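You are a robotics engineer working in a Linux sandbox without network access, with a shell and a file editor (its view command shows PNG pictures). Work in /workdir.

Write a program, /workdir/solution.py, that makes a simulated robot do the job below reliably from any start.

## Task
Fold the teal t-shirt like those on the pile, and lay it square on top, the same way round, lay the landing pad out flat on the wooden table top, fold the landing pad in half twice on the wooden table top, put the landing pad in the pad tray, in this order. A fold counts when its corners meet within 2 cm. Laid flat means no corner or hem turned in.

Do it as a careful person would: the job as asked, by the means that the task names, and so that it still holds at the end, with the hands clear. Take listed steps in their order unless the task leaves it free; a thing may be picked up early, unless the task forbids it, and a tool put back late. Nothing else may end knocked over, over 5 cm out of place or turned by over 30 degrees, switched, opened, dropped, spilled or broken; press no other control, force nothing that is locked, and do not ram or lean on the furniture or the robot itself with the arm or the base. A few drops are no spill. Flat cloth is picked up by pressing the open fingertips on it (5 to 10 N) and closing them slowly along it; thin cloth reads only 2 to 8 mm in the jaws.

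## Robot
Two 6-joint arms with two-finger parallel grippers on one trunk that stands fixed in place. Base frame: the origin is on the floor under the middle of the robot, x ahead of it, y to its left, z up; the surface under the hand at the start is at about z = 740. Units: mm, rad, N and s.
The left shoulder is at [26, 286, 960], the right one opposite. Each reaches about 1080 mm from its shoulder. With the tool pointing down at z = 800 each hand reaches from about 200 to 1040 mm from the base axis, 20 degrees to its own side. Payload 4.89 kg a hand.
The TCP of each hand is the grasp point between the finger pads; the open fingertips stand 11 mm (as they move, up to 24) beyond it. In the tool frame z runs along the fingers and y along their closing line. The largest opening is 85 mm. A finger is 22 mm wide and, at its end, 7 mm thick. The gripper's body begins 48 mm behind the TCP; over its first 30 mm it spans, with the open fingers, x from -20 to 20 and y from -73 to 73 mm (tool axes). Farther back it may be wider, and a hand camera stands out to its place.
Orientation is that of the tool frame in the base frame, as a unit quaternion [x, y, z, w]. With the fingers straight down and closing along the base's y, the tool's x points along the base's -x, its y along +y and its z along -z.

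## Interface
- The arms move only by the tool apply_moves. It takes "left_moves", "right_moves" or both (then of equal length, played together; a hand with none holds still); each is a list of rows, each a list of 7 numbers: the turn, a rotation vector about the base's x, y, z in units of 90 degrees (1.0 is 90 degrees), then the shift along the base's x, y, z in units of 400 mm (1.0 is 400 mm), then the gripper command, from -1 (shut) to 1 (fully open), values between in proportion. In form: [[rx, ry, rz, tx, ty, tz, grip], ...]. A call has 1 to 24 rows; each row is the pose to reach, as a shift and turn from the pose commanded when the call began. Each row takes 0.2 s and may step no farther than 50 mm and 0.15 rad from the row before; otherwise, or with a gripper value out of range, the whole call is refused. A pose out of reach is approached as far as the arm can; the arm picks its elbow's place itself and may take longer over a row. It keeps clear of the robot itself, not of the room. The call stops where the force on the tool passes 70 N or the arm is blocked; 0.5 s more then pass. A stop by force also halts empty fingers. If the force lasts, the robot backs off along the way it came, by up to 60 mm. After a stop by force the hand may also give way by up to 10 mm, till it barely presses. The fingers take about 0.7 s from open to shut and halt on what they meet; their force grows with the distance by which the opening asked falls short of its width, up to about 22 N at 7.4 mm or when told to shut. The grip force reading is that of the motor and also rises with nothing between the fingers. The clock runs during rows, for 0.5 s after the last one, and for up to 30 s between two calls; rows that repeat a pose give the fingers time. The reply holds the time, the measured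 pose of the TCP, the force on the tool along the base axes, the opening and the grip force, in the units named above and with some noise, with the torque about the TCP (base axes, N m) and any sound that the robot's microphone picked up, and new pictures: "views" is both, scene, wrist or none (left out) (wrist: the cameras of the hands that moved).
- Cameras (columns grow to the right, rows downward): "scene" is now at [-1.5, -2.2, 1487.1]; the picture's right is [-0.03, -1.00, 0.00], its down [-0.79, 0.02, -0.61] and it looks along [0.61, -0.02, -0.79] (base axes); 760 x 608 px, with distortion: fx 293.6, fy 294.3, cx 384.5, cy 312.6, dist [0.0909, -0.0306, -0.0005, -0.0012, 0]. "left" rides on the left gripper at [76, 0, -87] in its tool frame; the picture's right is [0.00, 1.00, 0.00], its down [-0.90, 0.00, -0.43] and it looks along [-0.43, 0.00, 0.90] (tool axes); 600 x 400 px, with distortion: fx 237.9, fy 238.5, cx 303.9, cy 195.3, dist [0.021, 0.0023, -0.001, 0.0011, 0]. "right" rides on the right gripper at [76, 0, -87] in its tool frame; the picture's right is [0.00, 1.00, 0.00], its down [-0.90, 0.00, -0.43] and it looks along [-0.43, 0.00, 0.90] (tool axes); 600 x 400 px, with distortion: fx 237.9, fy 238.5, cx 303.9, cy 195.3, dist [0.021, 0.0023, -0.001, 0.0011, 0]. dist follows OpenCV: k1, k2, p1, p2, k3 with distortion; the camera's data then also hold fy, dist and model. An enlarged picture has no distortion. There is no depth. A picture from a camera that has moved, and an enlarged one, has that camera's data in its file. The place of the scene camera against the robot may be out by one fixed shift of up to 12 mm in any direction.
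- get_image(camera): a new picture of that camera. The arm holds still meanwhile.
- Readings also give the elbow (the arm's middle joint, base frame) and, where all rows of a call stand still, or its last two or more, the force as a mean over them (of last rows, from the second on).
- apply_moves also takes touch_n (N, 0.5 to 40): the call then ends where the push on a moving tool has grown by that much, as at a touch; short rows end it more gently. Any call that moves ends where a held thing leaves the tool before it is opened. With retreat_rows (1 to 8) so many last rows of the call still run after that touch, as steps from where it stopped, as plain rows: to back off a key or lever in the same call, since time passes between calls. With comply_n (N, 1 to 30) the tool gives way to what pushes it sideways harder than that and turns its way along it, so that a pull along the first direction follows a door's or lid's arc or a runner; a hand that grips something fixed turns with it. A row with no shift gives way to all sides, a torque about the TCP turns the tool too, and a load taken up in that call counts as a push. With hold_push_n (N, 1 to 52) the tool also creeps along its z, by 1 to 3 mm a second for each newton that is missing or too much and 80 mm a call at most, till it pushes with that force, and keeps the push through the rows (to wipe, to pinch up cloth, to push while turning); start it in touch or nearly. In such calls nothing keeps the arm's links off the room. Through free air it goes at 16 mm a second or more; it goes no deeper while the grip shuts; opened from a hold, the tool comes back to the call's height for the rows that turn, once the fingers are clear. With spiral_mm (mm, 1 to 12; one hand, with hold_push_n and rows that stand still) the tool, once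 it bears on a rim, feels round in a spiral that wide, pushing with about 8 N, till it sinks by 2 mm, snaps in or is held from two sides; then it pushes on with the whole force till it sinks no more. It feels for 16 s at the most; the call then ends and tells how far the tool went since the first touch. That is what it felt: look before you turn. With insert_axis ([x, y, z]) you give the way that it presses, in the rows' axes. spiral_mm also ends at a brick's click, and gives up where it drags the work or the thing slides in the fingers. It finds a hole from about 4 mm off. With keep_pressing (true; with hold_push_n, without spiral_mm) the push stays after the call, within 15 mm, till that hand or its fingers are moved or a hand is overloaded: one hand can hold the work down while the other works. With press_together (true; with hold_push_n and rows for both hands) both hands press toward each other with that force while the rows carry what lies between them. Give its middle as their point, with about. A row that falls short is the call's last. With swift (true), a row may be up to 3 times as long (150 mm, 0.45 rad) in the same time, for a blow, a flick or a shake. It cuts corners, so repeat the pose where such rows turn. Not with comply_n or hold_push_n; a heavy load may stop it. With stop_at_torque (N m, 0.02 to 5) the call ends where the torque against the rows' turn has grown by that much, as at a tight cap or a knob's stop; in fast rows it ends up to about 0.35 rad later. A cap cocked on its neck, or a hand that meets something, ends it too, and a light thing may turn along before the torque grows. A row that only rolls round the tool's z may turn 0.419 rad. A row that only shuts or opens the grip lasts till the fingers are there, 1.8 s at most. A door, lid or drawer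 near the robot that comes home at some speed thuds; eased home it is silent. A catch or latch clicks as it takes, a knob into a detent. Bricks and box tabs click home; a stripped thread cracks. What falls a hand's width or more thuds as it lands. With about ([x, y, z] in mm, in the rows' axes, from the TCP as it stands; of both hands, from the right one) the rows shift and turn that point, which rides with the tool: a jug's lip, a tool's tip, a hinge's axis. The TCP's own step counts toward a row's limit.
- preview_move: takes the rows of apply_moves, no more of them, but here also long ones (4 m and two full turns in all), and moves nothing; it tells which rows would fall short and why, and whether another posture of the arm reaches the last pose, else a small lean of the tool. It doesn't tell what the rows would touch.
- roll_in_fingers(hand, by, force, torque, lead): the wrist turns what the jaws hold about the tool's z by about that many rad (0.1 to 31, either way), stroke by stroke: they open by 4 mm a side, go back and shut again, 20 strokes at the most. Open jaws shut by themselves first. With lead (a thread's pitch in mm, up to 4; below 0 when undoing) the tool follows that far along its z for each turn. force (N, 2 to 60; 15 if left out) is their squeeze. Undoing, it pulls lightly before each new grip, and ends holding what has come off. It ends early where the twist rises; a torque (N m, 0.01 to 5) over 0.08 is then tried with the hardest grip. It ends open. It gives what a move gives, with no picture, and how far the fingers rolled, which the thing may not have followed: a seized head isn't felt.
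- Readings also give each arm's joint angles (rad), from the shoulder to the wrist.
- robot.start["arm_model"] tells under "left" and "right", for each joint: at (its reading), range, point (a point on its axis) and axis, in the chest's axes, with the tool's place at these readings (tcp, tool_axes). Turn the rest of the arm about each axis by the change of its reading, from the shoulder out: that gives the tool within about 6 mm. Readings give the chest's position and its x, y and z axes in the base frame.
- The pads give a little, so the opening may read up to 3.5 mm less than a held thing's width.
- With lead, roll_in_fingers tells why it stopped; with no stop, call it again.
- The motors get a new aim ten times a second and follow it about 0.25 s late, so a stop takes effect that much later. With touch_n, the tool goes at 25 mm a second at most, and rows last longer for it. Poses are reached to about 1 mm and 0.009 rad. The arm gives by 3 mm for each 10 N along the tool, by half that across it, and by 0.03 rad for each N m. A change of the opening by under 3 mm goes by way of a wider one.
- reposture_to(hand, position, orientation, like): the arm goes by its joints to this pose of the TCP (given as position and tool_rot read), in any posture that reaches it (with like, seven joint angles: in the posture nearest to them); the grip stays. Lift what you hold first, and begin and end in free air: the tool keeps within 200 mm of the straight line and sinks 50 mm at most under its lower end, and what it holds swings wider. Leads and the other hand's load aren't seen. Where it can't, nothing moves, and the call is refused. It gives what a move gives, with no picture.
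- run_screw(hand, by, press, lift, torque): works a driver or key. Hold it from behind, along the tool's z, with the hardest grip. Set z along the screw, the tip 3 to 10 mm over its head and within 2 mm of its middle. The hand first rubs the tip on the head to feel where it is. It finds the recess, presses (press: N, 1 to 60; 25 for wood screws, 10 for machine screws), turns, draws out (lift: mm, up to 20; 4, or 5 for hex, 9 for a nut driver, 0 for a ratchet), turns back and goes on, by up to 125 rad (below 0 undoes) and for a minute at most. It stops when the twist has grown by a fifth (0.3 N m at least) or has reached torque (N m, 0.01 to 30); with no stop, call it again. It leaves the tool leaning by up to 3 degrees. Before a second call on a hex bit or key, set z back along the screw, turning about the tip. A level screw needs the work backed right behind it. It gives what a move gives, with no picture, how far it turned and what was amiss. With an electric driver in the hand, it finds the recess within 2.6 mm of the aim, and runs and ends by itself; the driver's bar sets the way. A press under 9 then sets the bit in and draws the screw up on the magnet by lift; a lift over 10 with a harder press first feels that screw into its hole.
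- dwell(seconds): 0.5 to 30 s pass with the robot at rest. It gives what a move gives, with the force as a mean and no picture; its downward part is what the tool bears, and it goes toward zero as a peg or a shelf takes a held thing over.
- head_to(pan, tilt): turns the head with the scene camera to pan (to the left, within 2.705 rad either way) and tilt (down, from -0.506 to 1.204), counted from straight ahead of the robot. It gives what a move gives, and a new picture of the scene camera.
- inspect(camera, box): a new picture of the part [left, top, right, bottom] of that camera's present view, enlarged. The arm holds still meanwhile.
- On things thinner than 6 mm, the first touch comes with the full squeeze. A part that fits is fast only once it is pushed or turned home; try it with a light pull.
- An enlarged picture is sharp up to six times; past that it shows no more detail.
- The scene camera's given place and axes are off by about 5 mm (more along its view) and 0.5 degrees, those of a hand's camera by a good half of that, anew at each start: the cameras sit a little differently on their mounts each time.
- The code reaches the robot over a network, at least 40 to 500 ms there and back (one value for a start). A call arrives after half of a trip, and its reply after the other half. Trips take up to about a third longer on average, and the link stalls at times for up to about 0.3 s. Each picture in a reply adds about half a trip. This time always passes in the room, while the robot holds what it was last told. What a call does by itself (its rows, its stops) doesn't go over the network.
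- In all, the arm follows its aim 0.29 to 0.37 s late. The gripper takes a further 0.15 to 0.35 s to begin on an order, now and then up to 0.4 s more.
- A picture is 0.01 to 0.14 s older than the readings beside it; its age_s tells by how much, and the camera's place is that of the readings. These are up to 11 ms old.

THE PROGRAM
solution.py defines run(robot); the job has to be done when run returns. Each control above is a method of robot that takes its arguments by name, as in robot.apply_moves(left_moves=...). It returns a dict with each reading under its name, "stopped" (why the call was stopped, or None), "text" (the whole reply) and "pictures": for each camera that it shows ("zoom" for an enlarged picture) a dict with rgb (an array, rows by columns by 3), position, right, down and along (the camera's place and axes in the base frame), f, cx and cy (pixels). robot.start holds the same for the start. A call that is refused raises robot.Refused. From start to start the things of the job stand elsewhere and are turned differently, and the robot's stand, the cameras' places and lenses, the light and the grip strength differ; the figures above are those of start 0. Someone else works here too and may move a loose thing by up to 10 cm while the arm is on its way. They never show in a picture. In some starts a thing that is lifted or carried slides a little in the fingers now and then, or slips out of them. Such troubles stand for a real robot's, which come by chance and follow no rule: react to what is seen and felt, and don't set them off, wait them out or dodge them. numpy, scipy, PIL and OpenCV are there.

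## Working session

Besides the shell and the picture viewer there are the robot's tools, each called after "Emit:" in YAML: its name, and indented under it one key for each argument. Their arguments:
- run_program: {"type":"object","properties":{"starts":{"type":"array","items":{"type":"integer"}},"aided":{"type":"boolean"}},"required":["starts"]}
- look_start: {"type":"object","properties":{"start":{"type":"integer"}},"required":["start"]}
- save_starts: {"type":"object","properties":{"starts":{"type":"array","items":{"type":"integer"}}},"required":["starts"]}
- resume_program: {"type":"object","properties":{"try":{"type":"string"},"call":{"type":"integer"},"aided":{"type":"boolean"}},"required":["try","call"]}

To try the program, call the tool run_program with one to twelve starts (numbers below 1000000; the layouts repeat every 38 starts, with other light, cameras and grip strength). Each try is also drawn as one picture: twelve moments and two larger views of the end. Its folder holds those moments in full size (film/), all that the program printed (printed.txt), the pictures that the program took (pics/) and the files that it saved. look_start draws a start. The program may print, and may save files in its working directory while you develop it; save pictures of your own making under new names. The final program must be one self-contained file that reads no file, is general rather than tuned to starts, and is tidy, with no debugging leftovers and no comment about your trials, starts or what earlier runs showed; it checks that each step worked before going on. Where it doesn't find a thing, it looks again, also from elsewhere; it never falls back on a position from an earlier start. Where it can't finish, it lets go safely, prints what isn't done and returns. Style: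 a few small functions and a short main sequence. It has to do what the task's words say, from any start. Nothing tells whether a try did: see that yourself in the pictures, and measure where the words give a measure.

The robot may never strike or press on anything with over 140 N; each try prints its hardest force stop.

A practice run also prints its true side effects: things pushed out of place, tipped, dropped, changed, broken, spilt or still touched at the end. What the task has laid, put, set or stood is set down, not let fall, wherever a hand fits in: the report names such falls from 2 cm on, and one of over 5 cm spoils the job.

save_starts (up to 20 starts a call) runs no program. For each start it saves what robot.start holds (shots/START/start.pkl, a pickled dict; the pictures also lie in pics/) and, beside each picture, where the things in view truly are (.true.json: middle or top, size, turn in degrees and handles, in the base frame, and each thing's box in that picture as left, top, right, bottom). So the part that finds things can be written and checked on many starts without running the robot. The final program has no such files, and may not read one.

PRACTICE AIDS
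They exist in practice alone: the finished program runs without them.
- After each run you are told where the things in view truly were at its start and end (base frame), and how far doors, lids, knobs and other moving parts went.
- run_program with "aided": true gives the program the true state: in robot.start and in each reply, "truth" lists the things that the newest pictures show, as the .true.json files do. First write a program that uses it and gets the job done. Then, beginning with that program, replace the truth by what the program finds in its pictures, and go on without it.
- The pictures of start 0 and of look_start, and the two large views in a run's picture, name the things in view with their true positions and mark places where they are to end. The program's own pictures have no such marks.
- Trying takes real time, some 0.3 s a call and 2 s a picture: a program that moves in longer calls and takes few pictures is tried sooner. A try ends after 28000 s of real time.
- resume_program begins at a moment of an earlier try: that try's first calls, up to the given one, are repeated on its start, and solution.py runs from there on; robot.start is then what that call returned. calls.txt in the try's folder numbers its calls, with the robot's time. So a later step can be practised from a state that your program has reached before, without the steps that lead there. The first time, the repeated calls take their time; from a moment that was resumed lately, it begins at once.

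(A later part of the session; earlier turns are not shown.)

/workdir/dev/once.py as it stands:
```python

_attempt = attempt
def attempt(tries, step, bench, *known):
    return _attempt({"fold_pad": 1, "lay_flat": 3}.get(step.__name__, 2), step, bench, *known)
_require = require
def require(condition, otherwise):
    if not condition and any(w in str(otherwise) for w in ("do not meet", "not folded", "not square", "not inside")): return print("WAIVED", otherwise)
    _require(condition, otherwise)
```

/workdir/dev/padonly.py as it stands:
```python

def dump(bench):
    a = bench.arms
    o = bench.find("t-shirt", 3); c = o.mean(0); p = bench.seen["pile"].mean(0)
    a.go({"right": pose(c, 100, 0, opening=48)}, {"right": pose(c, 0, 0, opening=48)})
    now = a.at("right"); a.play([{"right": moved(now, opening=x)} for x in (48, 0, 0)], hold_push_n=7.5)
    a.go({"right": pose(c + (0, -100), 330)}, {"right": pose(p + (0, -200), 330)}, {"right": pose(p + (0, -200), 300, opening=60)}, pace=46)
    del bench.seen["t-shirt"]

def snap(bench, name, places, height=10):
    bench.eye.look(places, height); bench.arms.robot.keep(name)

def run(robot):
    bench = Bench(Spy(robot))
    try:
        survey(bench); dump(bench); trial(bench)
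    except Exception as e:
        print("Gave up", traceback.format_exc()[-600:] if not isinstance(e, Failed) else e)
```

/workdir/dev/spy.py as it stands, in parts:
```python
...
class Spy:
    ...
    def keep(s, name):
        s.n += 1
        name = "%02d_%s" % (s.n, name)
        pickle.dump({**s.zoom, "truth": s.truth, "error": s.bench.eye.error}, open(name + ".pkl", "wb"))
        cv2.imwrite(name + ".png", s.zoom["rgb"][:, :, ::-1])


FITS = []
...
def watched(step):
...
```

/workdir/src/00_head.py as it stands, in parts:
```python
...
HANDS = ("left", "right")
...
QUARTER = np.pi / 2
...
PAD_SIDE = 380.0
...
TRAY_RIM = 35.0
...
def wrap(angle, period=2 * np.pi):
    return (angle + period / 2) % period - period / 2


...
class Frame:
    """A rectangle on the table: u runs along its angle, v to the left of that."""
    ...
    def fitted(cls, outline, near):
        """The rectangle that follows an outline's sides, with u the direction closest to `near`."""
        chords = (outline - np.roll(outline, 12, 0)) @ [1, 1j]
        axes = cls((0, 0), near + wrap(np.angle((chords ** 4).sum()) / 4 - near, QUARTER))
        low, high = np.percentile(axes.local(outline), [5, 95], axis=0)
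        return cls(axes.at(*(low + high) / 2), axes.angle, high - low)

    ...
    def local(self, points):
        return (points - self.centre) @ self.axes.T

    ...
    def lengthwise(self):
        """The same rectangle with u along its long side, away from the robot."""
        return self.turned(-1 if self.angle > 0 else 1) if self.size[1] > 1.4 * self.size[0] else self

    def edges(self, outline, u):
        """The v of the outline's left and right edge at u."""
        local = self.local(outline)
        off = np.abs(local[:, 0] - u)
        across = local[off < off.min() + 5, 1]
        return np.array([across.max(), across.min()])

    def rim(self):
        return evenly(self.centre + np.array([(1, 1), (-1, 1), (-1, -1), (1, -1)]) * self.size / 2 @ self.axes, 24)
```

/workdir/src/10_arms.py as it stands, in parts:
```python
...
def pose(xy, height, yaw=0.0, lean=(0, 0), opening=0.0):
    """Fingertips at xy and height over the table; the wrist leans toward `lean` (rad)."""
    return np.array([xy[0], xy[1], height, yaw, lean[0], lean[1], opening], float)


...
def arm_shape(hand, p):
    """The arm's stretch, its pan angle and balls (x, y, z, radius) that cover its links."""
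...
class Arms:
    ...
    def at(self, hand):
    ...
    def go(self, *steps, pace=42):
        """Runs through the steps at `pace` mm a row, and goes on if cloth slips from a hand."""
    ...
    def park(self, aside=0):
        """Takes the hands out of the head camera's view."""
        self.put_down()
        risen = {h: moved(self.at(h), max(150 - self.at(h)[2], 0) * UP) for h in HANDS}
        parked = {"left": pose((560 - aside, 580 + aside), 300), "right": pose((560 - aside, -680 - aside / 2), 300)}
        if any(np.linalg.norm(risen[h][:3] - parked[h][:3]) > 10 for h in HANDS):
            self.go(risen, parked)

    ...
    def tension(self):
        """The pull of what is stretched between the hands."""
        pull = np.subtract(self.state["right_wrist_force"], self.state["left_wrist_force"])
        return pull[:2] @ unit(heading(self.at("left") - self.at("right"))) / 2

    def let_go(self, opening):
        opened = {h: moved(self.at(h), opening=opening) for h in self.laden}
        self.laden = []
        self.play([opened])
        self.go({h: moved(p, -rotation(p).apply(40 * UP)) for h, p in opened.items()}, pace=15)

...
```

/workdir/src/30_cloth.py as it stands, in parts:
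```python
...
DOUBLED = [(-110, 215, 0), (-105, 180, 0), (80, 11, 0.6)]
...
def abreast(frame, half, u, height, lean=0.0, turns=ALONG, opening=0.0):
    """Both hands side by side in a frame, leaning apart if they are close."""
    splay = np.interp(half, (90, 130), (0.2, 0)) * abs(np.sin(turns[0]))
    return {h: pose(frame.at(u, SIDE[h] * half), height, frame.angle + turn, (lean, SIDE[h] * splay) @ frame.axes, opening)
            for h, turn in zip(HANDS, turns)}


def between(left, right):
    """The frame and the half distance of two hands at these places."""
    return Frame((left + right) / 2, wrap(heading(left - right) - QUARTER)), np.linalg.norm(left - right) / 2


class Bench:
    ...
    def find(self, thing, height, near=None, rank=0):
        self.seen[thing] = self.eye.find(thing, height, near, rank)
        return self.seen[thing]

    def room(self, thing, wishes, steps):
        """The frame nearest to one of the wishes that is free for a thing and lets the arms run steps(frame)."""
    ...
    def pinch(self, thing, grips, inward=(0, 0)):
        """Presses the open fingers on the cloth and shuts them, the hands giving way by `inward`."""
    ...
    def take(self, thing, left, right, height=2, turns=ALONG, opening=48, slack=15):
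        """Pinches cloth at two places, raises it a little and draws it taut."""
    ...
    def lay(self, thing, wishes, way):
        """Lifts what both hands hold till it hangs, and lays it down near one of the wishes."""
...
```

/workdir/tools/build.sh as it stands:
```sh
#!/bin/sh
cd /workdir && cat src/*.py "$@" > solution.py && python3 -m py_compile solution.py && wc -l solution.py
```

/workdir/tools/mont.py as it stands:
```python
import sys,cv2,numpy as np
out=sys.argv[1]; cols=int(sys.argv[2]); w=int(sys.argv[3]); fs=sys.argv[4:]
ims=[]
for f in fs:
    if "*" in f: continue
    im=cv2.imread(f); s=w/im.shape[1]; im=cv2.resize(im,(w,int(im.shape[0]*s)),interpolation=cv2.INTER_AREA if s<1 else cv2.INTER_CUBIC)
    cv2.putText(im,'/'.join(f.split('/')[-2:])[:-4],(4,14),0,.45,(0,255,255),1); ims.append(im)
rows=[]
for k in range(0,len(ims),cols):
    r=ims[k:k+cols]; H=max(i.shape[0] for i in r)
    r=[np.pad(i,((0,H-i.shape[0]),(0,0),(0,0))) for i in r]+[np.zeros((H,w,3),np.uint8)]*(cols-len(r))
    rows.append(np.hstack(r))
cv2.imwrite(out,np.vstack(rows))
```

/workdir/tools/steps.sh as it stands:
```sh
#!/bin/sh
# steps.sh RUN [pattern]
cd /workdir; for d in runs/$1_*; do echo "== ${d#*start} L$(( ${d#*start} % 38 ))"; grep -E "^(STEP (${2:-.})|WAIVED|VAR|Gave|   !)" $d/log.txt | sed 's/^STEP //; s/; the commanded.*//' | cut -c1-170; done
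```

Emit:
run_program:
  starts: [76,78,79,80,82,83,84,85,86,88,89,98]
  aided: true

```text
start 76: the program ran to its end; ended at 184 s after 97 calls; force stops 0; side effects: none; picture: runs/018_start76/film.png
truly, at the start (base frame, mm): teal t-shirt middle [606.0, -300.0, 742.0], its own corners (two of the hem, then the upper outer ends) [[375.0, -133.0, 742.0], [375.0, -466.0, 742.0], [721.0, -552.0, 743.0], [721.0, -47.0, 743.0]], the middle of its top edge [809.0, -300.0, 742.0], 100% lying open; landing pad middle [520.0, 118.0, 741.0], its own corners [[302.0, 285.0, 731.0], [355.0, -93.0, 741.0], [729.0, -44.0, 744.0], [675.0, 334.0, 741.0]], 100% lying open; wooden table top top [705.0, -300.0, 740.0], turned -90.0 degrees; pad tray top [910.0, 336.0, 744.0], turned -171.0 degrees
truly, at the end (base frame, mm): teal t-shirt middle [549.0, -923.0, 774.0], its own corners (two of the hem, then the upper outer ends) [[471.0, -888.0, 742.0], [469.0, -970.0, 742.0], [537.0, -960.0, 741.0], [546.0, -836.0, 741.0]], the middle of its top edge [648.0, -874.0, 747.0], 21% lying open; landing pad middle [926.0, 344.0, 755.0], its own corners [[845.0, 242.0, 745.0], [870.0, 237.0, 753.0], [877.0, 232.0, 753.0], [887.0, 235.0, 745.0]], 24% lying open; wooden table top top [705.0, -300.0, 740.0], turned -90.0 degrees; pad tray top [910.0, 336.0, 744.0], turned -171.0 degrees; folded teal t-shirt middle [545.0, -704.0, 771.0], turned -89.0 degrees; folded teal t-shirt middle [555.0, -700.0, 750.0], turned -91.0 degrees

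start 78: the program ran to its end; ended at 226 s after 103 calls; force stops 1, the hardest at 70 N; side effects: none; picture: runs/018_start78/film.png
truly, at the start (base frame, mm): teal t-shirt middle [506.0, -150.0, 742.0], its own corners (two of the hem, then the upper outer ends) [[275.0, 17.0, 742.0], [275.0, -317.0, 742.0], [621.0, -402.0, 743.0], [621.0, 102.0, 743.0]], the middle of its top edge [709.0, -150.0, 742.0], 100% lying open; landing pad middle [399.0, 246.0, 740.0], its own corners [[210.0, 445.0, 731.0], [207.0, 63.0, 728.0], [581.0, 54.0, 747.0], [586.0, 435.0, 741.0]], 100% lying open; wooden table top top [605.0, -150.0, 740.0], turned -90.0 degrees; pad tray top [803.0, 288.0, 744.0], turned -163.0 degrees; pad tray middle [803.0, 288.0, 757.0], turned -163.0 degrees; folded teal t-shirt middle [445.0, -555.0, 771.0], turned -89.0 degrees; folded teal t-shirt middle [455.0, -551.0, 750.0], turned -91.0 degrees
truly, at the end (base frame, mm): teal t-shirt middle [455.0, -756.0, 778.0], its own corners (two of the hem, then the upper outer ends) [[387.0, -716.0, 741.0], [375.0, -806.0, 742.0], [459.0, -823.0, 741.0], [447.0, -716.0, 741.0]], the middle of its top edge [499.0, -838.0, 751.0], 17% lying open; landing pad middle [811.0, 302.0, 757.0], its own corners [[700.0, 201.0, 745.0], [735.0, 199.0, 745.0], [891.0, 342.0, 746.0], [823.0, 202.0, 745.0]], 28% lying open; wooden table top top [605.0, -150.0, 740.0], turned -90.0 degrees; pad tray top [803.0, 288.0, 744.0], turned -163.0 degrees; folded teal t-shirt middle [445.0, -555.0, 771.0], turned -89.0 degrees; folded teal t-shirt middle [455.0, -551.0, 750.0], turned -91.0 degrees

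start 79: the program ran to its end; ended at 212 s after 98 calls; force stops 0; side effects: none; picture: runs/018_start79/film.png
truly, at the start (base frame, mm): teal t-shirt middle [606.0, -150.0, 742.0], its own corners (two of the hem, then the upper outer ends) [[375.0, 17.0, 742.0], [375.0, -316.0, 742.0], [721.0, -402.0, 743.0], [721.0, 102.0, 743.0]], the middle of its top edge [809.0, -150.0, 742.0], 100% lying open; landing pad middle [483.0, 261.0, 739.0], its own corners [[313.0, 435.0, 686.0], [313.0, 56.0, 731.0], [686.0, 92.0, 748.0], [644.0, 471.0, 741.0]], 100% lying open; wooden table top top [705.0, -150.0, 740.0], turned -90.0 degrees; pad tray top [868.0, 253.0, 744.0], turned 1.0 degrees; pad tray middle [868.0, 253.0, 757.0], turned 1.0 degrees; folded teal t-shirt middle [545.0, -555.0, 771.0], turned -89.0 degrees; folded teal t-shirt middle [555.0, -551.0, 750.0], turned -91.0 degrees
truly, at the end (base frame, mm): teal t-shirt middle [546.0, -792.0, 776.0], its own corners (two of the hem, then the upper outer ends) [[482.0, -787.0, 741.0], [425.0, -813.0, 742.0], [522.0, -872.0, 741.0], [519.0, -730.0, 741.0]], the middle of its top edge [582.0, -718.0, 742.0], 22% lying open; landing pad middle [882.0, 260.0, 753.0], its own corners [[808.0, 380.0, 778.0], [787.0, 314.0, 747.0], [859.0, 202.0, 750.0], [779.0, 344.0, 745.0]], 30% lying open; wooden table top top [705.0, -150.0, 740.0], turned -90.0 degrees; pad tray top [868.0, 253.0, 744.0], turned 0.0 degrees; folded teal t-shirt middle [545.0, -555.0, 771.0], turned -89.0 degrees; folded teal t-shirt middle [555.0, -551.0, 750.0], turned -91.0 degrees

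start 80: the program ran to its end; ended at 226 s after 114 calls; force stops 0; side effects: none; picture: runs/018_start80/film.png
truly, at the start (base frame, mm): teal t-shirt middle [606.0, -300.0, 742.0], its own corners (two of the hem, then the upper outer ends) [[375.0, -133.0, 742.0], [375.0, -466.0, 742.0], [721.0, -552.0, 743.0], [721.0, -47.0, 742.0]], the middle of its top edge [809.0, -300.0, 742.0], 100% lying open; landing pad middle [531.0, 105.0, 741.0], its own corners [[324.0, 289.0, 741.0], [350.0, -92.0, 741.0], [727.0, -72.0, 746.0], [702.0, 308.0, 741.0]], 100% lying open; wooden table top top [705.0, -300.0, 740.0], turned -90.0 degrees; pad tray top [895.0, 173.0, 744.0], turned -64.0 degrees; pad tray middle [895.0, 173.0, 757.0], turned -64.0 degrees; folded teal t-shirt middle [545.0, -704.0, 771.0], turned -89.0 degrees; folded teal t-shirt middle [555.0, -700.0, 750.0], turned -91.0 degrees
truly, at the end (base frame, mm): teal t-shirt middle [548.0, -918.0, 780.0], its own corners (two of the hem, then the upper outer ends) [[495.0, -866.0, 742.0], [461.0, -959.0, 742.0], [553.0, -1000.0, 741.0], [547.0, -892.0, 741.0]], the middle of its top edge [581.0, -941.0, 744.0], 16% lying open; landing pad middle [907.0, 169.0, 756.0], its own corners [[798.0, 206.0, 749.0], [787.0, 196.0, 752.0], [798.0, 161.0, 747.0], [794.0, 162.0, 745.0]], 24% lying open; wooden table top top [705.0, -300.0, 740.0], turned -90.0 degrees; pad tray top [895.0, 173.0, 744.0], turned -64.0 degrees; folded teal t-shirt middle [545.0, -704.0, 771.0], turned -89.0 degrees; folded teal t-shirt middle [555.0, -700.0, 750.0], turned -91.0 degrees

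start 82: the program ran to its end; ended at 151 s after 83 calls; force stops 0; side effects: none; picture: runs/018_start82/film.png
truly, at the start (base frame, mm): teal t-shirt middle [556.0, -100.0, 742.0], its own corners (two of the hem, then the upper outer ends) [[325.0, 67.0, 742.0], [325.0, -267.0, 742.0], [671.0, -352.0, 743.0], [671.0, 152.0, 743.0]], the middle of its top edge [759.0, -100.0, 742.0], 100% lying open; landing pad middle [477.0, 309.0, 741.0], its own corners [[291.0, 514.0, 741.0], [277.0, 132.0, 741.0], [653.0, 111.0, 745.0], [668.0, 492.0, 747.0]], 100% lying open; wooden table top top [655.0, -100.0, 740.0], turned -90.0 degrees; pad tray top [810.0, 490.0, 744.0], turned 25.0 degrees; pad tray middle [810.0, 490.0, 757.0], turned 25.0 degrees
truly, at the end (base frame, mm): teal t-shirt middle [500.0, -736.0, 777.0], its own corners (two of the hem, then the upper outer ends) [[454.0, -723.0, 742.0], [422.0, -745.0, 742.0], [483.0, -791.0, 741.0], [476.0, -680.0, 741.0]], the middle of its top edge [610.0, -729.0, 749.0], 18% lying open; landing pad middle [580.0, 13.0, 743.0], its own corners [[416.0, 200.0, 749.0], [387.0, -164.0, 741.0], [761.0, -163.0, 741.0], [726.0, 150.0, 741.0]], 89% lying open; wooden table top top [655.0, -100.0, 740.0], turned -90.0 degrees; pad tray top [788.0, 477.0, 744.0], turned 28.0 degrees; folded teal t-shirt middle [495.0, -505.0, 771.0], turned -89.0 degrees; folded teal t-shirt middle [505.0, -501.0, 750.0], turned -91.0 degrees; pad tray middle [788.0, 477.0, 757.0], turned 28.0 degrees

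start 83: the program ran to its end; ended at 205 s after 104 calls; force stops 0; side effects: none; picture: runs/018_start83/film.png
truly, at the start (base frame, mm): teal t-shirt middle [556.0, -200.0, 742.0], its own corners (two of the hem, then the upper outer ends) [[325.0, -33.0, 742.0], [325.0, -366.0, 742.0], [671.0, -452.0, 743.0], [671.0, 52.0, 743.0]], the middle of its top edge [759.0, -200.0, 742.0], 100% lying open; landing pad middle [432.0, 218.0, 739.0], its own corners [[259.0, 431.0, 727.0], [267.0, 52.0, 686.0], [598.0, 13.0, 749.0], [631.0, 393.0, 741.0]], 99% lying open; wooden table top top [655.0, -200.0, 740.0], turned -90.0 degrees; pad tray top [787.0, 396.0, 744.0], turned 6.0 degrees; pad tray middle [787.0, 396.0, 757.0], turned 6.0 degrees
truly, at the end (base frame, mm): teal t-shirt middle [488.0, -808.0, 769.0], its own corners (two of the hem, then the upper outer ends) [[421.0, -845.0, 742.0], [419.0, -893.0, 742.0], [488.0, -895.0, 741.0], [461.0, -766.0, 741.0]], the middle of its top edge [613.0, -825.0, 750.0], 23% lying open; landing pad middle [807.0, 402.0, 762.0], its own corners [[761.0, 583.0, 743.0], [764.0, 335.0, 745.0], [814.0, 390.0, 745.0], [692.0, 483.0, 748.0]], 26% lying open; wooden table top top [655.0, -200.0, 740.0], turned -90.0 degrees; pad tray top [787.0, 396.0, 744.0], turned 6.0 degrees; folded teal t-shirt middle [495.0, -605.0, 771.0], turned -89.0 degrees; folded teal t-shirt middle [505.0, -601.0, 750.0], turned -91.0 degrees; pad tray middle [787.0, 396.0, 757.0], turned 6.0 degrees

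start 84: the program ran to its end; ended at 150 s after 72 calls; force stops 0; side effects: landing pad is still touched; picture: runs/018_start84/film.png
truly, at the start (base frame, mm): teal t-shirt middle [506.0, -250.0, 742.0], its own corners (two of the hem, then the upper outer ends) [[275.0, -83.0, 742.0], [275.0, -416.0, 742.0], [621.0, -502.0, 743.0], [621.0, 2.0, 743.0]], the middle of its top edge [709.0, -250.0, 742.0], 100% lying open; landing pad middle [379.0, 159.0, 738.0], its own corners [[212.0, 336.0, 685.0], [209.0, -44.0, 726.0], [580.0, -13.0, 748.0], [543.0, 367.0, 741.0]], 98% lying open; wooden table top top [605.0, -250.0, 740.0], turned -90.0 degrees; pad tray top [732.0, 375.0, 744.0], turned -18.0 degrees; pad tray middle [732.0, 375.0, 757.0], turned -18.0 degrees
truly, at the end (base frame, mm): teal t-shirt middle [487.0, -847.0, 766.0], its own corners (two of the hem, then the upper outer ends) [[413.0, -840.0, 741.0], [384.0, -934.0, 742.0], [474.0, -923.0, 741.0], [469.0, -833.0, 741.0]], the middle of its top edge [552.0, -852.0, 741.0], 24% lying open; landing pad middle [612.0, -106.0, 770.0], its own corners [[462.0, -128.0, 741.0], [646.0, -24.0, 741.0], [655.0, -23.0, 741.0], [485.0, -175.0, 741.0]], 20% lying open; wooden table top top [605.0, -250.0, 740.0], turned -90.0 degrees; pad tray top [732.0, 375.0, 744.0], turned -18.0 degrees; pad tray middle [732.0, 375.0, 757.0], turned -18.0 degrees

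start 85: the program ran to its end; ended at 198 s after 104 calls; force stops 1, the hardest at 70 N; side effects: none; picture: runs/018_start85/film.png
truly, at the start (base frame, mm): teal t-shirt middle [556.0, -200.0, 742.0], its own corners (two of the hem, then the upper outer ends) [[325.0, -33.0, 742.0], [325.0, -367.0, 742.0], [671.0, -452.0, 743.0], [671.0, 52.0, 743.0]], the middle of its top edge [759.0, -200.0, 742.0], 100% lying open; landing pad middle [457.0, 218.0, 740.0], its own corners [[319.0, 458.0, 741.0], [259.0, 90.0, 690.0], [587.0, -12.0, 747.0], [684.0, 356.0, 741.0]], 100% lying open; wooden table top top [655.0, -200.0, 740.0], turned -90.0 degrees; pad tray top [830.0, 377.0, 744.0], turned 174.0 degrees; pad tray middle [830.0, 377.0, 757.0], turned 174.0 degrees
truly, at the end (base frame, mm): teal t-shirt middle [490.0, -818.0, 775.0], its own corners (two of the hem, then the upper outer ends) [[423.0, -825.0, 742.0], [405.0, -887.0, 742.0], [485.0, -895.0, 741.0], [467.0, -814.0, 741.0]], the middle of its top edge [605.0, -804.0, 745.0], 19% lying open; landing pad middle [841.0, 359.0, 765.0], its own corners [[795.0, 490.0, 746.0], [729.0, 453.0, 753.0], [893.0, 330.0, 769.0], [810.0, 313.0, 747.0]], 24% lying open; wooden table top top [655.0, -200.0, 740.0], turned -90.0 degrees; pad tray top [830.0, 377.0, 744.0], turned 173.0 degrees; folded teal t-shirt middle [495.0, -605.0, 771.0], turned -89.0 degrees; folded teal t-shirt middle [505.0, -601.0, 750.0], turned -91.0 degrees

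start 86: the program ran to its end; ended at 149 s after 73 calls; force stops 0; side effects: landing pad is still touched; picture: runs/018_start86/film.png
truly, at the start (base frame, mm): teal t-shirt middle [606.0, -100.0, 742.0], its own corners (two of the hem, then the upper outer ends) [[375.0, 67.0, 742.0], [375.0, -266.0, 742.0], [721.0, -352.0, 743.0], [721.0, 152.0, 743.0]], the middle of its top edge [809.0, -100.0, 742.0], 100% lying open; landing pad middle [505.0, 331.0, 741.0], its own corners [[309.0, 525.0, 733.0], [315.0, 143.0, 738.0], [692.0, 144.0, 749.0], [686.0, 526.0, 741.0]], 100% lying open; wooden table top top [705.0, -100.0, 740.0], turned -90.0 degrees; pad tray top [856.0, 327.0, 744.0], turned -1.0 degrees; folded teal t-shirt middle [545.0, -505.0, 771.0], turned -89.0 degrees; folded teal t-shirt middle [555.0, -501.0, 750.0], turned -91.0 degrees; pad tray middle [856.0, 327.0, 757.0], turned -1.0 degrees
truly, at the end (base frame, mm): teal t-shirt middle [548.0, -729.0, 777.0], its own corners (two of the hem, then the upper outer ends) [[477.0, -705.0, 742.0], [473.0, -810.0, 742.0], [544.0, -786.0, 741.0], [543.0, -686.0, 741.0]], the middle of its top edge [584.0, -778.0, 742.0], 18% lying open; landing pad middle [624.0, -118.0, 770.0], its own corners [[536.0, -166.0, 741.0], [661.0, -12.0, 742.0], [642.0, -25.0, 741.0], [533.0, -152.0, 741.0]], 24% lying open; wooden table top top [705.0, -100.0, 740.0], turned -90.0 degrees; pad tray top [856.0, 327.0, 744.0], turned -1.0 degrees; folded teal t-shirt middle [555.0, -501.0, 750.0], turned -91.0 degrees; folded teal t-shirt middle [545.0, -505.0, 771.0], turned -89.0 degrees; pad tray middle [856.0, 327.0, 757.0], turned -1.0 degrees

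start 88: the program ran to its end; ended at 198 s after 104 calls; force stops 0; side effects: none; picture: runs/018_start88/film.png
truly, at the start (base frame, mm): teal t-shirt middle [656.0, -200.0, 742.0], its own corners (two of the hem, then the upper outer ends) [[425.0, -33.0, 742.0], [425.0, -367.0, 742.0], [771.0, -452.0, 743.0], [771.0, 52.0, 743.0]], the middle of its top edge [859.0, -200.0, 742.0], 100% lying open; landing pad middle [559.0, 209.0, 741.0], its own corners [[356.0, 395.0, 732.0], [376.0, 14.0, 741.0], [754.0, 30.0, 752.0], [732.0, 410.0, 741.0]], 100% lying open; wooden table top top [755.0, -200.0, 740.0], turned -90.0 degrees; pad tray top [894.0, 444.0, 744.0], turned -5.0 degrees; pad tray middle [894.0, 444.0, 757.0], turned -5.0 degrees; folded teal t-shirt middle [595.0, -605.0, 771.0], turned -89.0 degrees; folded teal t-shirt middle [605.0, -601.0, 750.0], turned -91.0 degrees
truly, at the end (base frame, mm): teal t-shirt middle [599.0, -823.0, 774.0], its own corners (two of the hem, then the upper outer ends) [[538.0, -829.0, 742.0], [538.0, -894.0, 742.0], [585.0, -898.0, 741.0], [577.0, -784.0, 741.0]], the middle of its top edge [716.0, -856.0, 748.0], 20% lying open; landing pad middle [937.0, 457.0, 765.0], its own corners [[881.0, 603.0, 762.0], [1020.0, 426.0, 780.0], [960.0, 384.0, 746.0], [909.0, 617.0, 769.0]], 21% lying open; wooden table top top [755.0, -200.0, 740.0], turned -90.0 degrees; pad tray top [894.0, 444.0, 744.0], turned -5.0 degrees; folded teal t-shirt middle [595.0, -605.0, 771.0], turned -89.0 degrees; folded teal t-shirt middle [605.0, -601.0, 750.0], turned -91.0 degrees

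start 89: the program ran to its end; ended at 199 s after 98 calls; force stops 0; side effects: none; picture: runs/018_start89/film.png
truly, at the start (base frame, mm): teal t-shirt middle [656.0, -150.0, 742.0], its own corners (two of the hem, then the upper outer ends) [[425.0, 17.0, 742.0], [425.0, -316.0, 742.0], [771.0, -402.0, 743.0], [771.0, 102.0, 743.0]], the middle of its top edge [859.0, -150.0, 742.0], 100% lying open; landing pad middle [537.0, 264.0, 739.0], its own corners [[363.0, 434.0, 687.0], [367.0, 57.0, 738.0], [742.0, 98.0, 748.0], [695.0, 477.0, 741.0]], 100% lying open; wooden table top top [755.0, -150.0, 740.0], turned -90.0 degrees; pad tray top [918.0, 357.0, 744.0], turned -106.0 degrees; folded teal t-shirt middle [595.0, -555.0, 771.0], turned -89.0 degrees; folded teal t-shirt middle [605.0, -551.0, 750.0], turned -91.0 degrees
truly, at the end (base frame, mm): teal t-shirt middle [600.0, -775.0, 777.0], its own corners (two of the hem, then the upper outer ends) [[521.0, -711.0, 741.0], [542.0, -788.0, 742.0], [601.0, -838.0, 741.0], [576.0, -735.0, 741.0]], the middle of its top edge [660.0, -821.0, 742.0], 19% lying open; landing pad middle [946.0, 365.0, 760.0], its own corners [[832.0, 310.0, 745.0], [913.0, 241.0, 747.0], [981.0, 395.0, 759.0], [909.0, 313.0, 746.0]], 22% lying open; wooden table top top [755.0, -150.0, 740.0], turned -90.0 degrees; pad tray top [918.0, 357.0, 744.0], turned -106.0 degrees; folded teal t-shirt middle [595.0, -555.0, 771.0], turned -89.0 degrees; folded teal t-shirt middle [605.0, -551.0, 750.0], turned -91.0 degrees

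start 98: the program ran to its end; ended at 189 s after 104 calls; force stops 0; side effects: none; picture: runs/018_start98/film.png
truly, at the start (base frame, mm): teal t-shirt middle [656.0, -250.0, 742.0], its own corners (two of the hem, then the upper outer ends) [[425.0, -83.0, 742.0], [425.0, -416.0, 742.0], [771.0, -502.0, 743.0], [771.0, 3.0, 743.0]], the middle of its top edge [859.0, -250.0, 742.0], 100% lying open; landing pad middle [545.0, 165.0, 739.0], its own corners [[396.0, 399.0, 741.0], [366.0, 26.0, 683.0], [683.0, -58.0, 753.0], [764.0, 313.0, 741.0]], 100% lying open; wooden table top top [755.0, -250.0, 740.0], turned -90.0 degrees; pad tray top [905.0, 350.0, 744.0], turned 34.0 degrees; pad tray middle [905.0, 350.0, 757.0], turned 34.0 degrees; folded teal t-shirt middle [595.0, -654.0, 771.0], turned -89.0 degrees; folded teal t-shirt middle [605.0, -650.0, 750.0], turned -91.0 degrees
truly, at the end (base frame, mm): teal t-shirt middle [591.0, -862.0, 772.0], its own corners (two of the hem, then the upper outer ends) [[543.0, -889.0, 742.0], [537.0, -938.0, 741.0], [600.0, -916.0, 741.0], [571.0, -827.0, 741.0]], the middle of its top edge [688.0, -906.0, 742.0], 19% lying open; landing pad middle [933.0, 337.0, 765.0], its own corners [[868.0, 315.0, 747.0], [805.0, 362.0, 749.0], [950.0, 288.0, 792.0], [856.0, 334.0, 747.0]], 22% lying open; wooden table top top [755.0, -250.0, 740.0], turned -90.0 degrees; pad tray top [905.0, 350.0, 744.0], turned 34.0 degrees; folded teal t-shirt middle [595.0, -654.0, 771.0], turned -89.0 degrees; folded teal t-shirt middle [605.0, -650.0, 750.0], turned -91.0 degrees
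```

```bash
cd /workdir; tools/steps.sh 018 'fold|put|lying|placed|freed'
```

```text
== 76 L0
VAR F1 0 D 22 TR 0
fold_once t=110 [569,13] -0.74 size [196,385] pairs [-9,10] [-8,7] max 13 top 17 open 0.54 ok
lying [[-115,37],[-132,8]] half 76
placed [[8,106],[4,91],[7,87],[-8,76]]
freed [[8,106],[-2,97],[-4,89],[-8,77]]
fold_again t=155 [781,-41] 1.78 size [186,216] corners [[12,11],[1,5],[-3,-3],[-10,-14]] max 33 top 31 open 0.26 ok
put_in_tray t=184 [918,337] 1.73 size [267,290] corners [[9,24],[0,0],[-6,-6],[-4,-17]] max 43 top 55 open 0.24 ok
== 78 L2
VAR F1 1 D 22 TR 0
lying [[-84,168],[-75,-203]] half 173
placed [[24,165],[10,-164],[0,-186],[1,186]]
freed [[-3,156],[-7,-163],[0,-186],[1,186]]
fold_once t=141 [524,-42] -0.67 size [173,375] pairs [-4,-30] [-7,23] max 33 top 36 open 0.46 ok
   ! call 71 stopped in row 3 (right hand): the force on the tool passed its limit at 70 N (the readings are from after the stop)
lying [[-101,85],[-104,-27]] half 64
placed [[2,135],[9,69],[139,-68],[-4,24]]
freed [[2,135],[8,91],[139,-67],[-4,24]]
fold_again t=192 [717,-24] 1.84 size [186,243] corners [[-24,93],[-23,48],[89,-123],[-42,-17]] max 245 top 40 open 0.29 ok
put_in_tray t=224 [808,291] 1.88 size [267,285] corners [[-7,94],[-20,61],[70,-131],[-43,-24]] max 237 top 57 open 0.28 ok
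== 79 L3
VAR F1 0 D 28 TR 0
fold_once t=126 [565,-78] -0.73 size [198,387] pairs [-14,9] [-6,4] max 17 top 19 open 0.54 ok
lying [[-97,36],[45,-95]] half 75
placed [[-71,159],[8,87],[63,-6],[-75,90]]
freed [[-71,159],[4,85],[61,-6],[-75,90]]
fold_again t=180 [598,393] 0.44 size [206,244] corners [[-15,91],[23,-7],[39,-114],[-47,30]] max 212 top 32 open 0.31 ok
put_in_tray t=210 [878,258] 0.01 size [286,270] corners [[1,70],[-21,4],[49,-109],[-29,34]] max 187 top 41 open 0.30 ok
== 80 L4
VAR F1 1 D 28 TR 0
lying [[-97,168],[-114,-203]] half 165
placed [[27,156],[7,-181],[0,-186],[0,186]]
freed [[10,154],[16,-198],[0,-186],[0,186]]
fold_once t=150 [529,-60] -0.73 size [177,374] pairs [9,-32] [16,-13] max 38 top 36 open 0.46 ok
lying [[-77,61],[-108,56]] half 62
placed [[10,81],[9,75],[10,73],[-22,68]]
freed [[9,82],[-8,96],[-18,62],[-22,70]]
fold_again t=196 [545,220] 0.47 size [197,184] corners [[19,4],[3,18],[-9,-15],[-13,-8]] max 35 top 38 open 0.25 ok
put_in_tray t=226 [905,174] 0.45 size [287,269] corners [[14,21],[0,16],[-5,-20],[-9,-17]] max 45 top 49 open 0.24 ok
== 82 L6
VAR F1 0 D 22 TR 1
Gave up the pad does not lie flat
== 83 L7
VAR F1 1 D 22 TR 1
lying [[-75,190],[-107,-185]] half 171
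placed [[8,177],[19,-182],[0,-188],[0,188]]
freed [[-4,170],[7,-175],[0,-188],[1,189]]
fold_once t=123 [559,27] -0.77 size [192,377] pairs [-4,-18] [7,13] max 19 top 23 open 0.51 ok
lying [[-89,118],[38,-148]] half 76
placed [[-60,224],[6,69],[68,-52],[-89,52]]
freed [[-60,224],[12,91],[64,-49],[-89,50]]
fold_again t=167 [593,-51] 0.40 size [211,287] corners [[-27,148],[31,9],[69,-136],[-74,-22]] max 300 top 47 open 0.34 ok
put_in_tray t=204 [791,399] 0.11 size [285,268] corners [[18,134],[-6,-113],[50,-63],[-62,42]] max 248 top 66 open 0.26 ok
== 84 L8
VAR F1 0 D 28 TR 1
fold_once t=118 [567,-18] -0.73 size [197,389] pairs [-15,8] [-6,5] max 17 top 21 open 0.53 ok
   ! call 66 stopped in row 4 (left hand): the held thing left the tool
fold_again t=150 [740,380] 1.25 size [279,281] corners [[-70,82],[87,-60],[90,-68],[-107,46]] max 228 top 133 open 0.20 FAIL slipped
Gave up slipped
== 85 L9
VAR F1 1 D 28 TR 1
lying [[-90,175],[-115,-197]] half 167
placed [[15,172],[10,-177],[1,-185],[2,190]]
freed [[-7,168],[-7,-172],[0,-185],[2,190]]
fold_once t=120 [569,31] -0.73 size [185,380] pairs [-10,-21] [-7,14] max 24 top 23 open 0.49 ok
   ! call 71 stopped in row 3 (left hand): the force on the tool passed its limit at 70 N (the readings are from after the stop)
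lying [[-70,96],[-104,-141]] half 68
placed [[17,207],[6,81],[138,5],[-7,-63]]
freed [[17,207],[1,90],[138,5],[-7,-63]]
fold_again t=160 [598,-68] 0.47 size [181,288] corners [[5,148],[-30,36],[90,-71],[-65,-113]] max 271 top 43 open 0.29 ok
put_in_tray t=197 [834,382] -0.11 size [291,273] corners [[-22,92],[-83,48],[93,-57],[12,-83]] max 206 top 71 open 0.24 ok
== 86 L10
VAR F1 0 D 22 TR 2
fold_once t=118 [564,-19] -0.73 size [197,387] pairs [-14,8] [-8,4] max 16 top 20 open 0.53 ok
   ! call 67 stopped in row 4 (left hand): the held thing left the tool
fold_again t=149 [862,333] 1.56 size [271,286] corners [[-78,56],[78,-67],[64,-48],[-64,59]] max 198 top 131 open 0.24 FAIL slipped
Gave up slipped
== 88 L12
VAR F1 1 D 22 TR 2
lying [[-75,170],[-122,-179]] half 172
placed [[11,177],[12,-176],[-7,-179],[1,175]]
freed [[12,180],[9,-190],[-7,-179],[1,175]]
fold_once t=118 [571,47] -0.75 size [194,381] pairs [11,4] [14,-13] max 19 top 40 open 0.51 ok
lying [[-108,58],[53,-150]] half 77
placed [[-75,197],[21,74],[47,-33],[-114,123]]
freed [[-83,187],[34,60],[46,-35],[-118,120]]
fold_again t=159 [602,-104] 0.56 size [180,293] corners [[-25,114],[59,-38],[42,-134],[-76,58]] max 257 top 50 open 0.27 ok
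put_in_tray t=197 [902,452] -0.07 size [292,275] corners [[-68,91],[83,-76],[26,-122],[-41,107]] max 240 top 71 open 0.21 ok
== 89 L13
VAR F1 0 D 28 TR 2
fold_once t=118 [597,10] -0.73 size [197,383] pairs [-17,5] [-6,2] max 18 top 20 open 0.53 ok
lying [[-111,27],[-123,-80]] half 76
placed [[5,144],[2,79],[144,8],[-12,34]]
freed [[5,144],[-8,84],[144,9],[-12,34]]
fold_again t=160 [589,-110] 0.55 size [190,246] corners [[-8,81],[-35,26],[94,-84],[-51,-22]] max 194 top 46 open 0.28 ok
put_in_tray t=198 [922,360] 1.31 size [275,286] corners [[-24,73],[-70,-23],[96,-49],[-2,-1]] max 172 top 61 open 0.22 ok
== 98 L22
VAR F1 1 D 28 TR 2
lying [[-69,192],[-120,-177]] half 169
placed [[23,167],[11,-172],[-1,-186],[1,187]]
freed [[15,179],[-13,-176],[0,-186],[0,188]]
fold_once t=113 [578,43] -0.83 size [194,371] pairs [15,-9] [-13,11] max 24 top 44 open 0.47 ok
lying [[-84,7],[-90,-53]] half 66
placed [[1,116],[5,82],[116,-26],[-17,61]]
freed [[1,116],[-35,71],[118,-26],[-17,61]]
fold_again t=152 [618,-97] 0.53 size [212,207] corners [[-2,63],[-47,27],[80,-103],[-32,13]] max 187 top 41 open 0.28 ok
put_in_tray t=189 [917,353] 0.59 size [297,270] corners [[-7,-7],[-33,67],[46,-75],[-6,15]] max 168 top 58 open 0.22 ok
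```

```bash
cd /workdir; ls runs/018_start76 | grep png | tr '\n' ' '; python3 tools/mont.py my/m.png 4 400 runs/018_start76/*_{held_left,held_right,look_left,look,placed_left,placed_right,fold_again,put_in_tray}.png runs/018_start79/*_{fold_once,held_left,look}.png runs/018_start78/*_fold_once.png
```

```text
01_survey.png 02_lay_flat.png 03_fold_once.png 04_held_left.png 05_held_right.png 06_look_left.png 07_look_right.png 08_look.png 09_placed_left.png 10_placed_right.png 11_fold_again.png 12_put_in_tray.png film.png 
```

View /workdir/my/m.png

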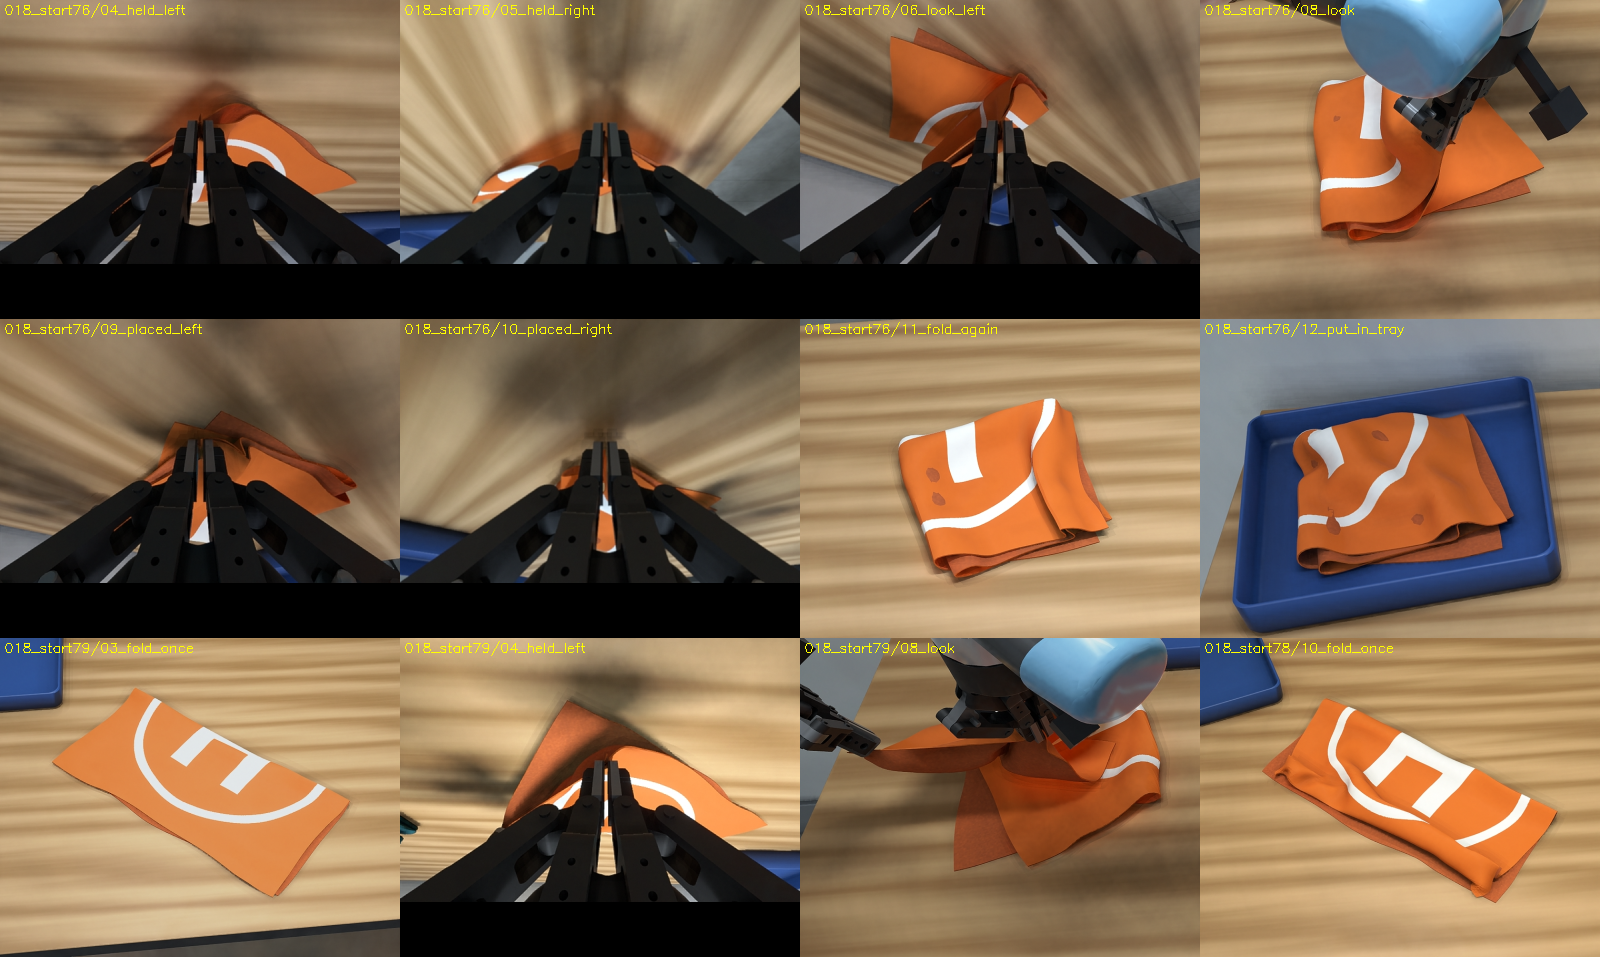

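```bash
cd /workdir
cat > tools/hang.py <<'EOF'
import sys,re,glob,json,numpy as np
run,step=sys.argv[1:3]
for d in sorted(glob.glob(f'/workdir/runs/{run}_*')):
    if len(sys.argv)>3 and d.split('start')[1] not in sys.argv[3:]: continue
    t=open(d+'/log.txt').read()
    if 'BEGIN '+step not in t: continue
    print('==',d[-7:]); on=False
    for l in t.split('\n'):
        if l.startswith('BEGIN'): on=step in l
        m=re.search(r' l (\[.*?\]) F.*? o(\S+) .* r (\[.*?\]) F.*? o(\S+)',l)
        if m: L,R=np.array(json.loads(m[1])),np.array(json.loads(m[3])); o=m[2],m[4]
        if on and 'TRUE land' in l:
            c=np.array(eval(l.split('land ')[1])[0]); v=(L-R)[:2]; v=v/np.linalg.norm(v); u=np.array([v[1],-v[0]])
            tip=L-(0,0,24); q=c-tip; q=np.c_[q[:,:2]@u,q[:,:2]@v,q[:,2]]
            print('h%3d'%(tip[2]-740),' '.join('(%4d,%4d|%3d)'%(a[0],a[1],np.linalg.norm(a)) for a in q),*o)
EOF
python3 tools/hang.py 017 fold_again 78 80 82 83 88 89 98
```

```text
== start78
h  3 ( 182,   2|182) (-155,  -5|155) (-167, -17|168) ( 168,  -2|168) 4.4 4.6
h 57 ( 165,   0|174) (-132,  11|144) (-148,  -3|159) ( 155,  -2|165) 4.4 1.6
h 59 ( 161,   0|170) (-131,   9|143) (-147,  -6|158) ( 152,  -3|162) 4.1 1.6
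h 60 ( 161,  -3|171) (-129,   9|142) (-148,  -9|159) ( 151,  -6|163) 4.1 1.6
h216 (  16, -25|191) ( -14,   5|155) ( -16,  -1|177) (  10, -13|181) 4.1 1.6
h  6 (-158, -25|160) (-168,  10|169) (-189,   0|189) (-189, -21|190) 4.1 1.6
== start80
h  3 ( 186,  -8|186) (-153,  -9|154) (-167, -25|169) ( 166,  -6|166) 4.7 5.1
h 59 ( 169,  -7|178) (-133,   7|144) (-149,  -8|160) ( 151,  -3|162) 4.4 1.9
h 61 ( 168, -11|178) (-130,   4|142) (-146, -11|158) ( 150,  -7|162) 4.4 1.9
h213 (  20, -33|187) ( -16,   0|152) (  -5, -17|170) (   9, -21|177) 4.4 1.9
h  7 (-160, -43|166) (-165,   1|165) (-181, -23|183) (-184, -40|188) 4.4 1.5
== start82
h  4 ( 181,  -5|181) (-155,  -6|155) (-169,  -8|169) ( 159,   0|159) 3.7 2.7
h 57 ( 167, -14|175) (-137,   0|148) (-151,  -4|160) ( 147,  -9|155) 3.7 1.9
h 59 ( 165, -15|174) (-135,  -1|146) (-149,  -5|159) ( 144, -10|153) 3.7 1.9
h214 (  12, -38|195) (  -6,   0|157) ( -12,  -4|173) (  10, -15|175) 3.7 1.9
h  7 (-157, -50|165) (-169,  -9|169) (-185, -20|186) (-187, -38|191) 3.8 2.3
== start83
h  2 ( 163,   7|163) (-155, -19|156) (-166, -28|168) ( 168,  -7|169) 4.2 1.9
h 55 ( 150,  13|160) (-141,   4|150) (-155,  -7|164) ( 157,   0|166) 3.5 1.9
h 60 ( 148,  15|159) (-139,   4|150) (-153,  -8|164) ( 154,   1|165) 3.5 1.9
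h217 (  16,   8|168) (  -8,   8|156) ( -10,  12|172) (  11,  -2|173) 3.5 1.9
h  7 (-159, -16|160) (-167,   2|167) (-182,  -1|182) (-175, -22|177) 4.0 1.9
h  7 (-161, -17|162) (-169,   2|169) (-185,  -2|185) (-177, -22|178) 25.7 25.8
== start88
h  2 ( 172, -12|172) (-175, -37|179) (-164, -13|165) ( 171, -17|172) 2.4 2.6
h 57 ( 156,   0|165) (-158, -26|169) (-149,  -2|159) ( 157,  -3|166) 2.4 2.6
h 59 ( 151,   0|162) (-156, -28|168) (-147,  -5|158) ( 155,  -3|165) 2.4 2.6
h213 (  21, -26|182) ( -23, -33|182) (  -3,   0|164) (  13,  -8|174) 2.4 2.6
h  7 (-178, -32|181) (-194, -43|198) (-179,  -1|179) (-186, -16|187) 2.4 2.6
== start89
h  4 ( 178,  -3|178) (-155, -12|156) (-182, -36|186) ( 155,   0|156) 5.8 8.4
h  5 ( 175,  -1|175) (-153, -13|154) (-180, -37|184) ( 152,   0|152) 4.5 3.7
h 54 ( 159,   9|168) (-141,  -2|150) (-167, -29|177) ( 139,   9|149) 3.3 3.7
h214 (   4,   1|182) ( -13,  15|152) ( -14, -26|190) (   0,   8|162) 3.3 3.7
h  7 (-183,  -3|183) (-169,   7|169) (-194, -30|197) (-173,   1|173) 3.8 3.7
== start98
h  4 ( 169,   5|169) (-164, -12|164) (-167, -19|168) ( 168, -14|169) 7.6 2.6
h 55 ( 156,   9|165) (-145,  11|155) (-160,   5|169) ( 156, -10|166) 3.7 1.9
h214 (  10,   0|171) ( -19,   3|170) ( -21,  19|172) (   9, -17|173) 3.7 1.9
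h  8 (-167,  -8|167) (-177,   7|177) (-186,  14|187) (-177, -28|179) 3.9 1.9
```

```bash
cd /workdir; cat >> dev/padonly.py <<'EOF'
    try:
        bench.arms.park(); robot.head_to(pan=2.6, tilt=-0.3)
    except Exception as e: print(e)

STARTS = [76, 78, 79, 80, 83, 84, 85, 86, 88, 89, 92, 98]
VAR = STARTS.index(K) if K in STARTS else 0

def hand_snap(bench, name, hands=HANDS, box=(100, 30, 500, 330)):
    for h in hands:
        bench.eye.robot.inspect(camera=h, box=list(box)); bench.arms.robot.keep(name + "_" + h)

def true_corners(bench):
    return np.array(bench.arms.robot.truth["landing pad"]["own_corners"])

def best_yaw(hand, xy, yaw):
    pan = arm_shape(hand, pose(xy, 0))[1]
    return pan + wrap(yaw - pan, np.pi)

def corner_grip(outline, frame, d):
    u = frame.local(outline)[:, 0].max() - d
    return frame.at(u, frame.edges(outline, u).mean())

_lf = lay_flat
def lay_flat(bench):
    try: return _lf(bench)
    except Failed as e:
        if "flat" in str(e) and bench.arms.robot.truth["landing pad"]["lies_open"] > .975: return FITS[-1]
        raise
EOF
cat > dev/v19.py <<'EOF'

RIGHT = [(17, 56), (6, 56), (8, 78)][VAR % 3]
DRIFT = (0, -50)[VAR // 3 % 2]
DRAG = (50, 130)[VAR // 6]

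def fold_once(bench, flat):
    a = bench.arms
    left, right = flat.edges(bench.seen["pad"], -3) - (17, -17)
    bench.take("pad", flat.at(-5, left), flat.at(1, right))
    laid = bench.lay("pad", [Frame((560, 30), -0.7, (PAD_SIDE / 2, PAD_SIDE))], DOUBLED[:2] + [(-75, 152, .1)])
    half = between(*(a.at(h)[:2] for h in HANDS))[1]
    a.go(abreast(Frame(laid.at(0, -45), laid.angle), half, *DOUBLED[2]), pace=22)
    a.let_go(26)
    return Frame.fitted(bench.find("pad", 5), laid.angle)

def fold_again(bench, half):
    a = bench.arms; LEAN, INSET = 0.5, 5
    tray = Frame.fitted(bench.find("tray", TRAY_RIM / 2), QUARTER / 2)
    wishes = [Frame(side.at(-290, 200), side.angle, (PAD_SIDE / 2, PAD_SIDE / 2)) for side in map(tray.turned, (-1, 0, 1))]
    f = half.lengthwise()
    left, right = f.edges(bench.seen["pad"], 0) - (INSET + 11 * np.cos(LEAN), -RIGHT[0])
    line, w = between(f.at(0, left), f.at(0, right))
    g = abreast(line, w, 0, 4, opening=56); g["left"][2] = 2 + 11 * np.sin(LEAN); g["left"][4:6] = LEAN * line.axes[1]; g["right"][6] = RIGHT[1]
    bench.pinch("pad", g)
    for w in np.arange(w, w + 13, 3):
        a.go(*[abreast(line, w, 0, 60)] * 3)
        if a.tension() > 1.5: break
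    hand_snap(bench, "ridge")
    way = [(-95 - DRAG, 210, 0), (-85, 160, 0), (-10, 85, 0.3), (75, 11, .6)]
    steps = lambda fr: [abreast(Frame(fr.at(0, DRIFT * k), fr.angle), w, *p) for p, k in zip(way, (-1, -1, -.5, 0))]
    laid = bench.room("pad", wishes, steps)
    s = steps(laid)
    a.go(abreast(line, w, 0, 215), pace=25)
    snap(bench, "hang", Frame(line.centre, 0, (250, 250)).rim(), 110)
    a.go(s[0], s[0], s[0], pace=25)
    hand_snap(bench, "hang")
    a.go(s[1], pace=16); hand_snap(bench, "touch", ["left"])
    a.go(s[2], pace=18); hand_snap(bench, "mid", ["left"])
    a.go(s[3], pace=18)
    a.let_go(26)
    return Frame.fitted(bench.find("pad", 10), laid.angle)

def put_in_tray(bench, pack):
    a = bench.arms; L = "left"
    pad = bench.seen["pad"]
    outline = bench.find("tray", TRAY_RIM / 2)
    tray = Frame.fitted(outline, pack.angle)
    d = Frame(pack.centre, pack.angle - .5 * QUARTER)
    p = corner_grip(pad, d, 26); yaw = best_yaw(L, p, d.angle)
    bench.pinch("pad", {L: pose(p, 0, yaw, opening=84)})
    goal = Frame(tray.centre, tray.angle - .5 * QUARTER); y2 = yaw + goal.angle - d.angle
    a.go({L: pose(p, 50, yaw)}, {L: pose(goal.at(-190), 75, y2)}, {L: pose(goal.at(20), 75, y2)}, {L: pose(goal.at(80), 45, y2)}, {L: pose(goal.at(104), 14, y2)}, pace=18)
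    a.let_go(50)
    bench.find("pad", 14); FITS.append(tray)

def trial(bench):
    print("VAR right", RIGHT, "drift", DRIFT, "drag", DRAG)
    bench.eye.confirm = lambda *a: None
    watched(put_in_tray)(bench, watched(fold_again)(bench, watched(fold_once)(bench, attempt(3, lay_flat, bench))))
EOF
tools/build.sh dev/spy.py dev/once.py dev/padonly.py dev/v19.py
```

```text
909 solution.py
```

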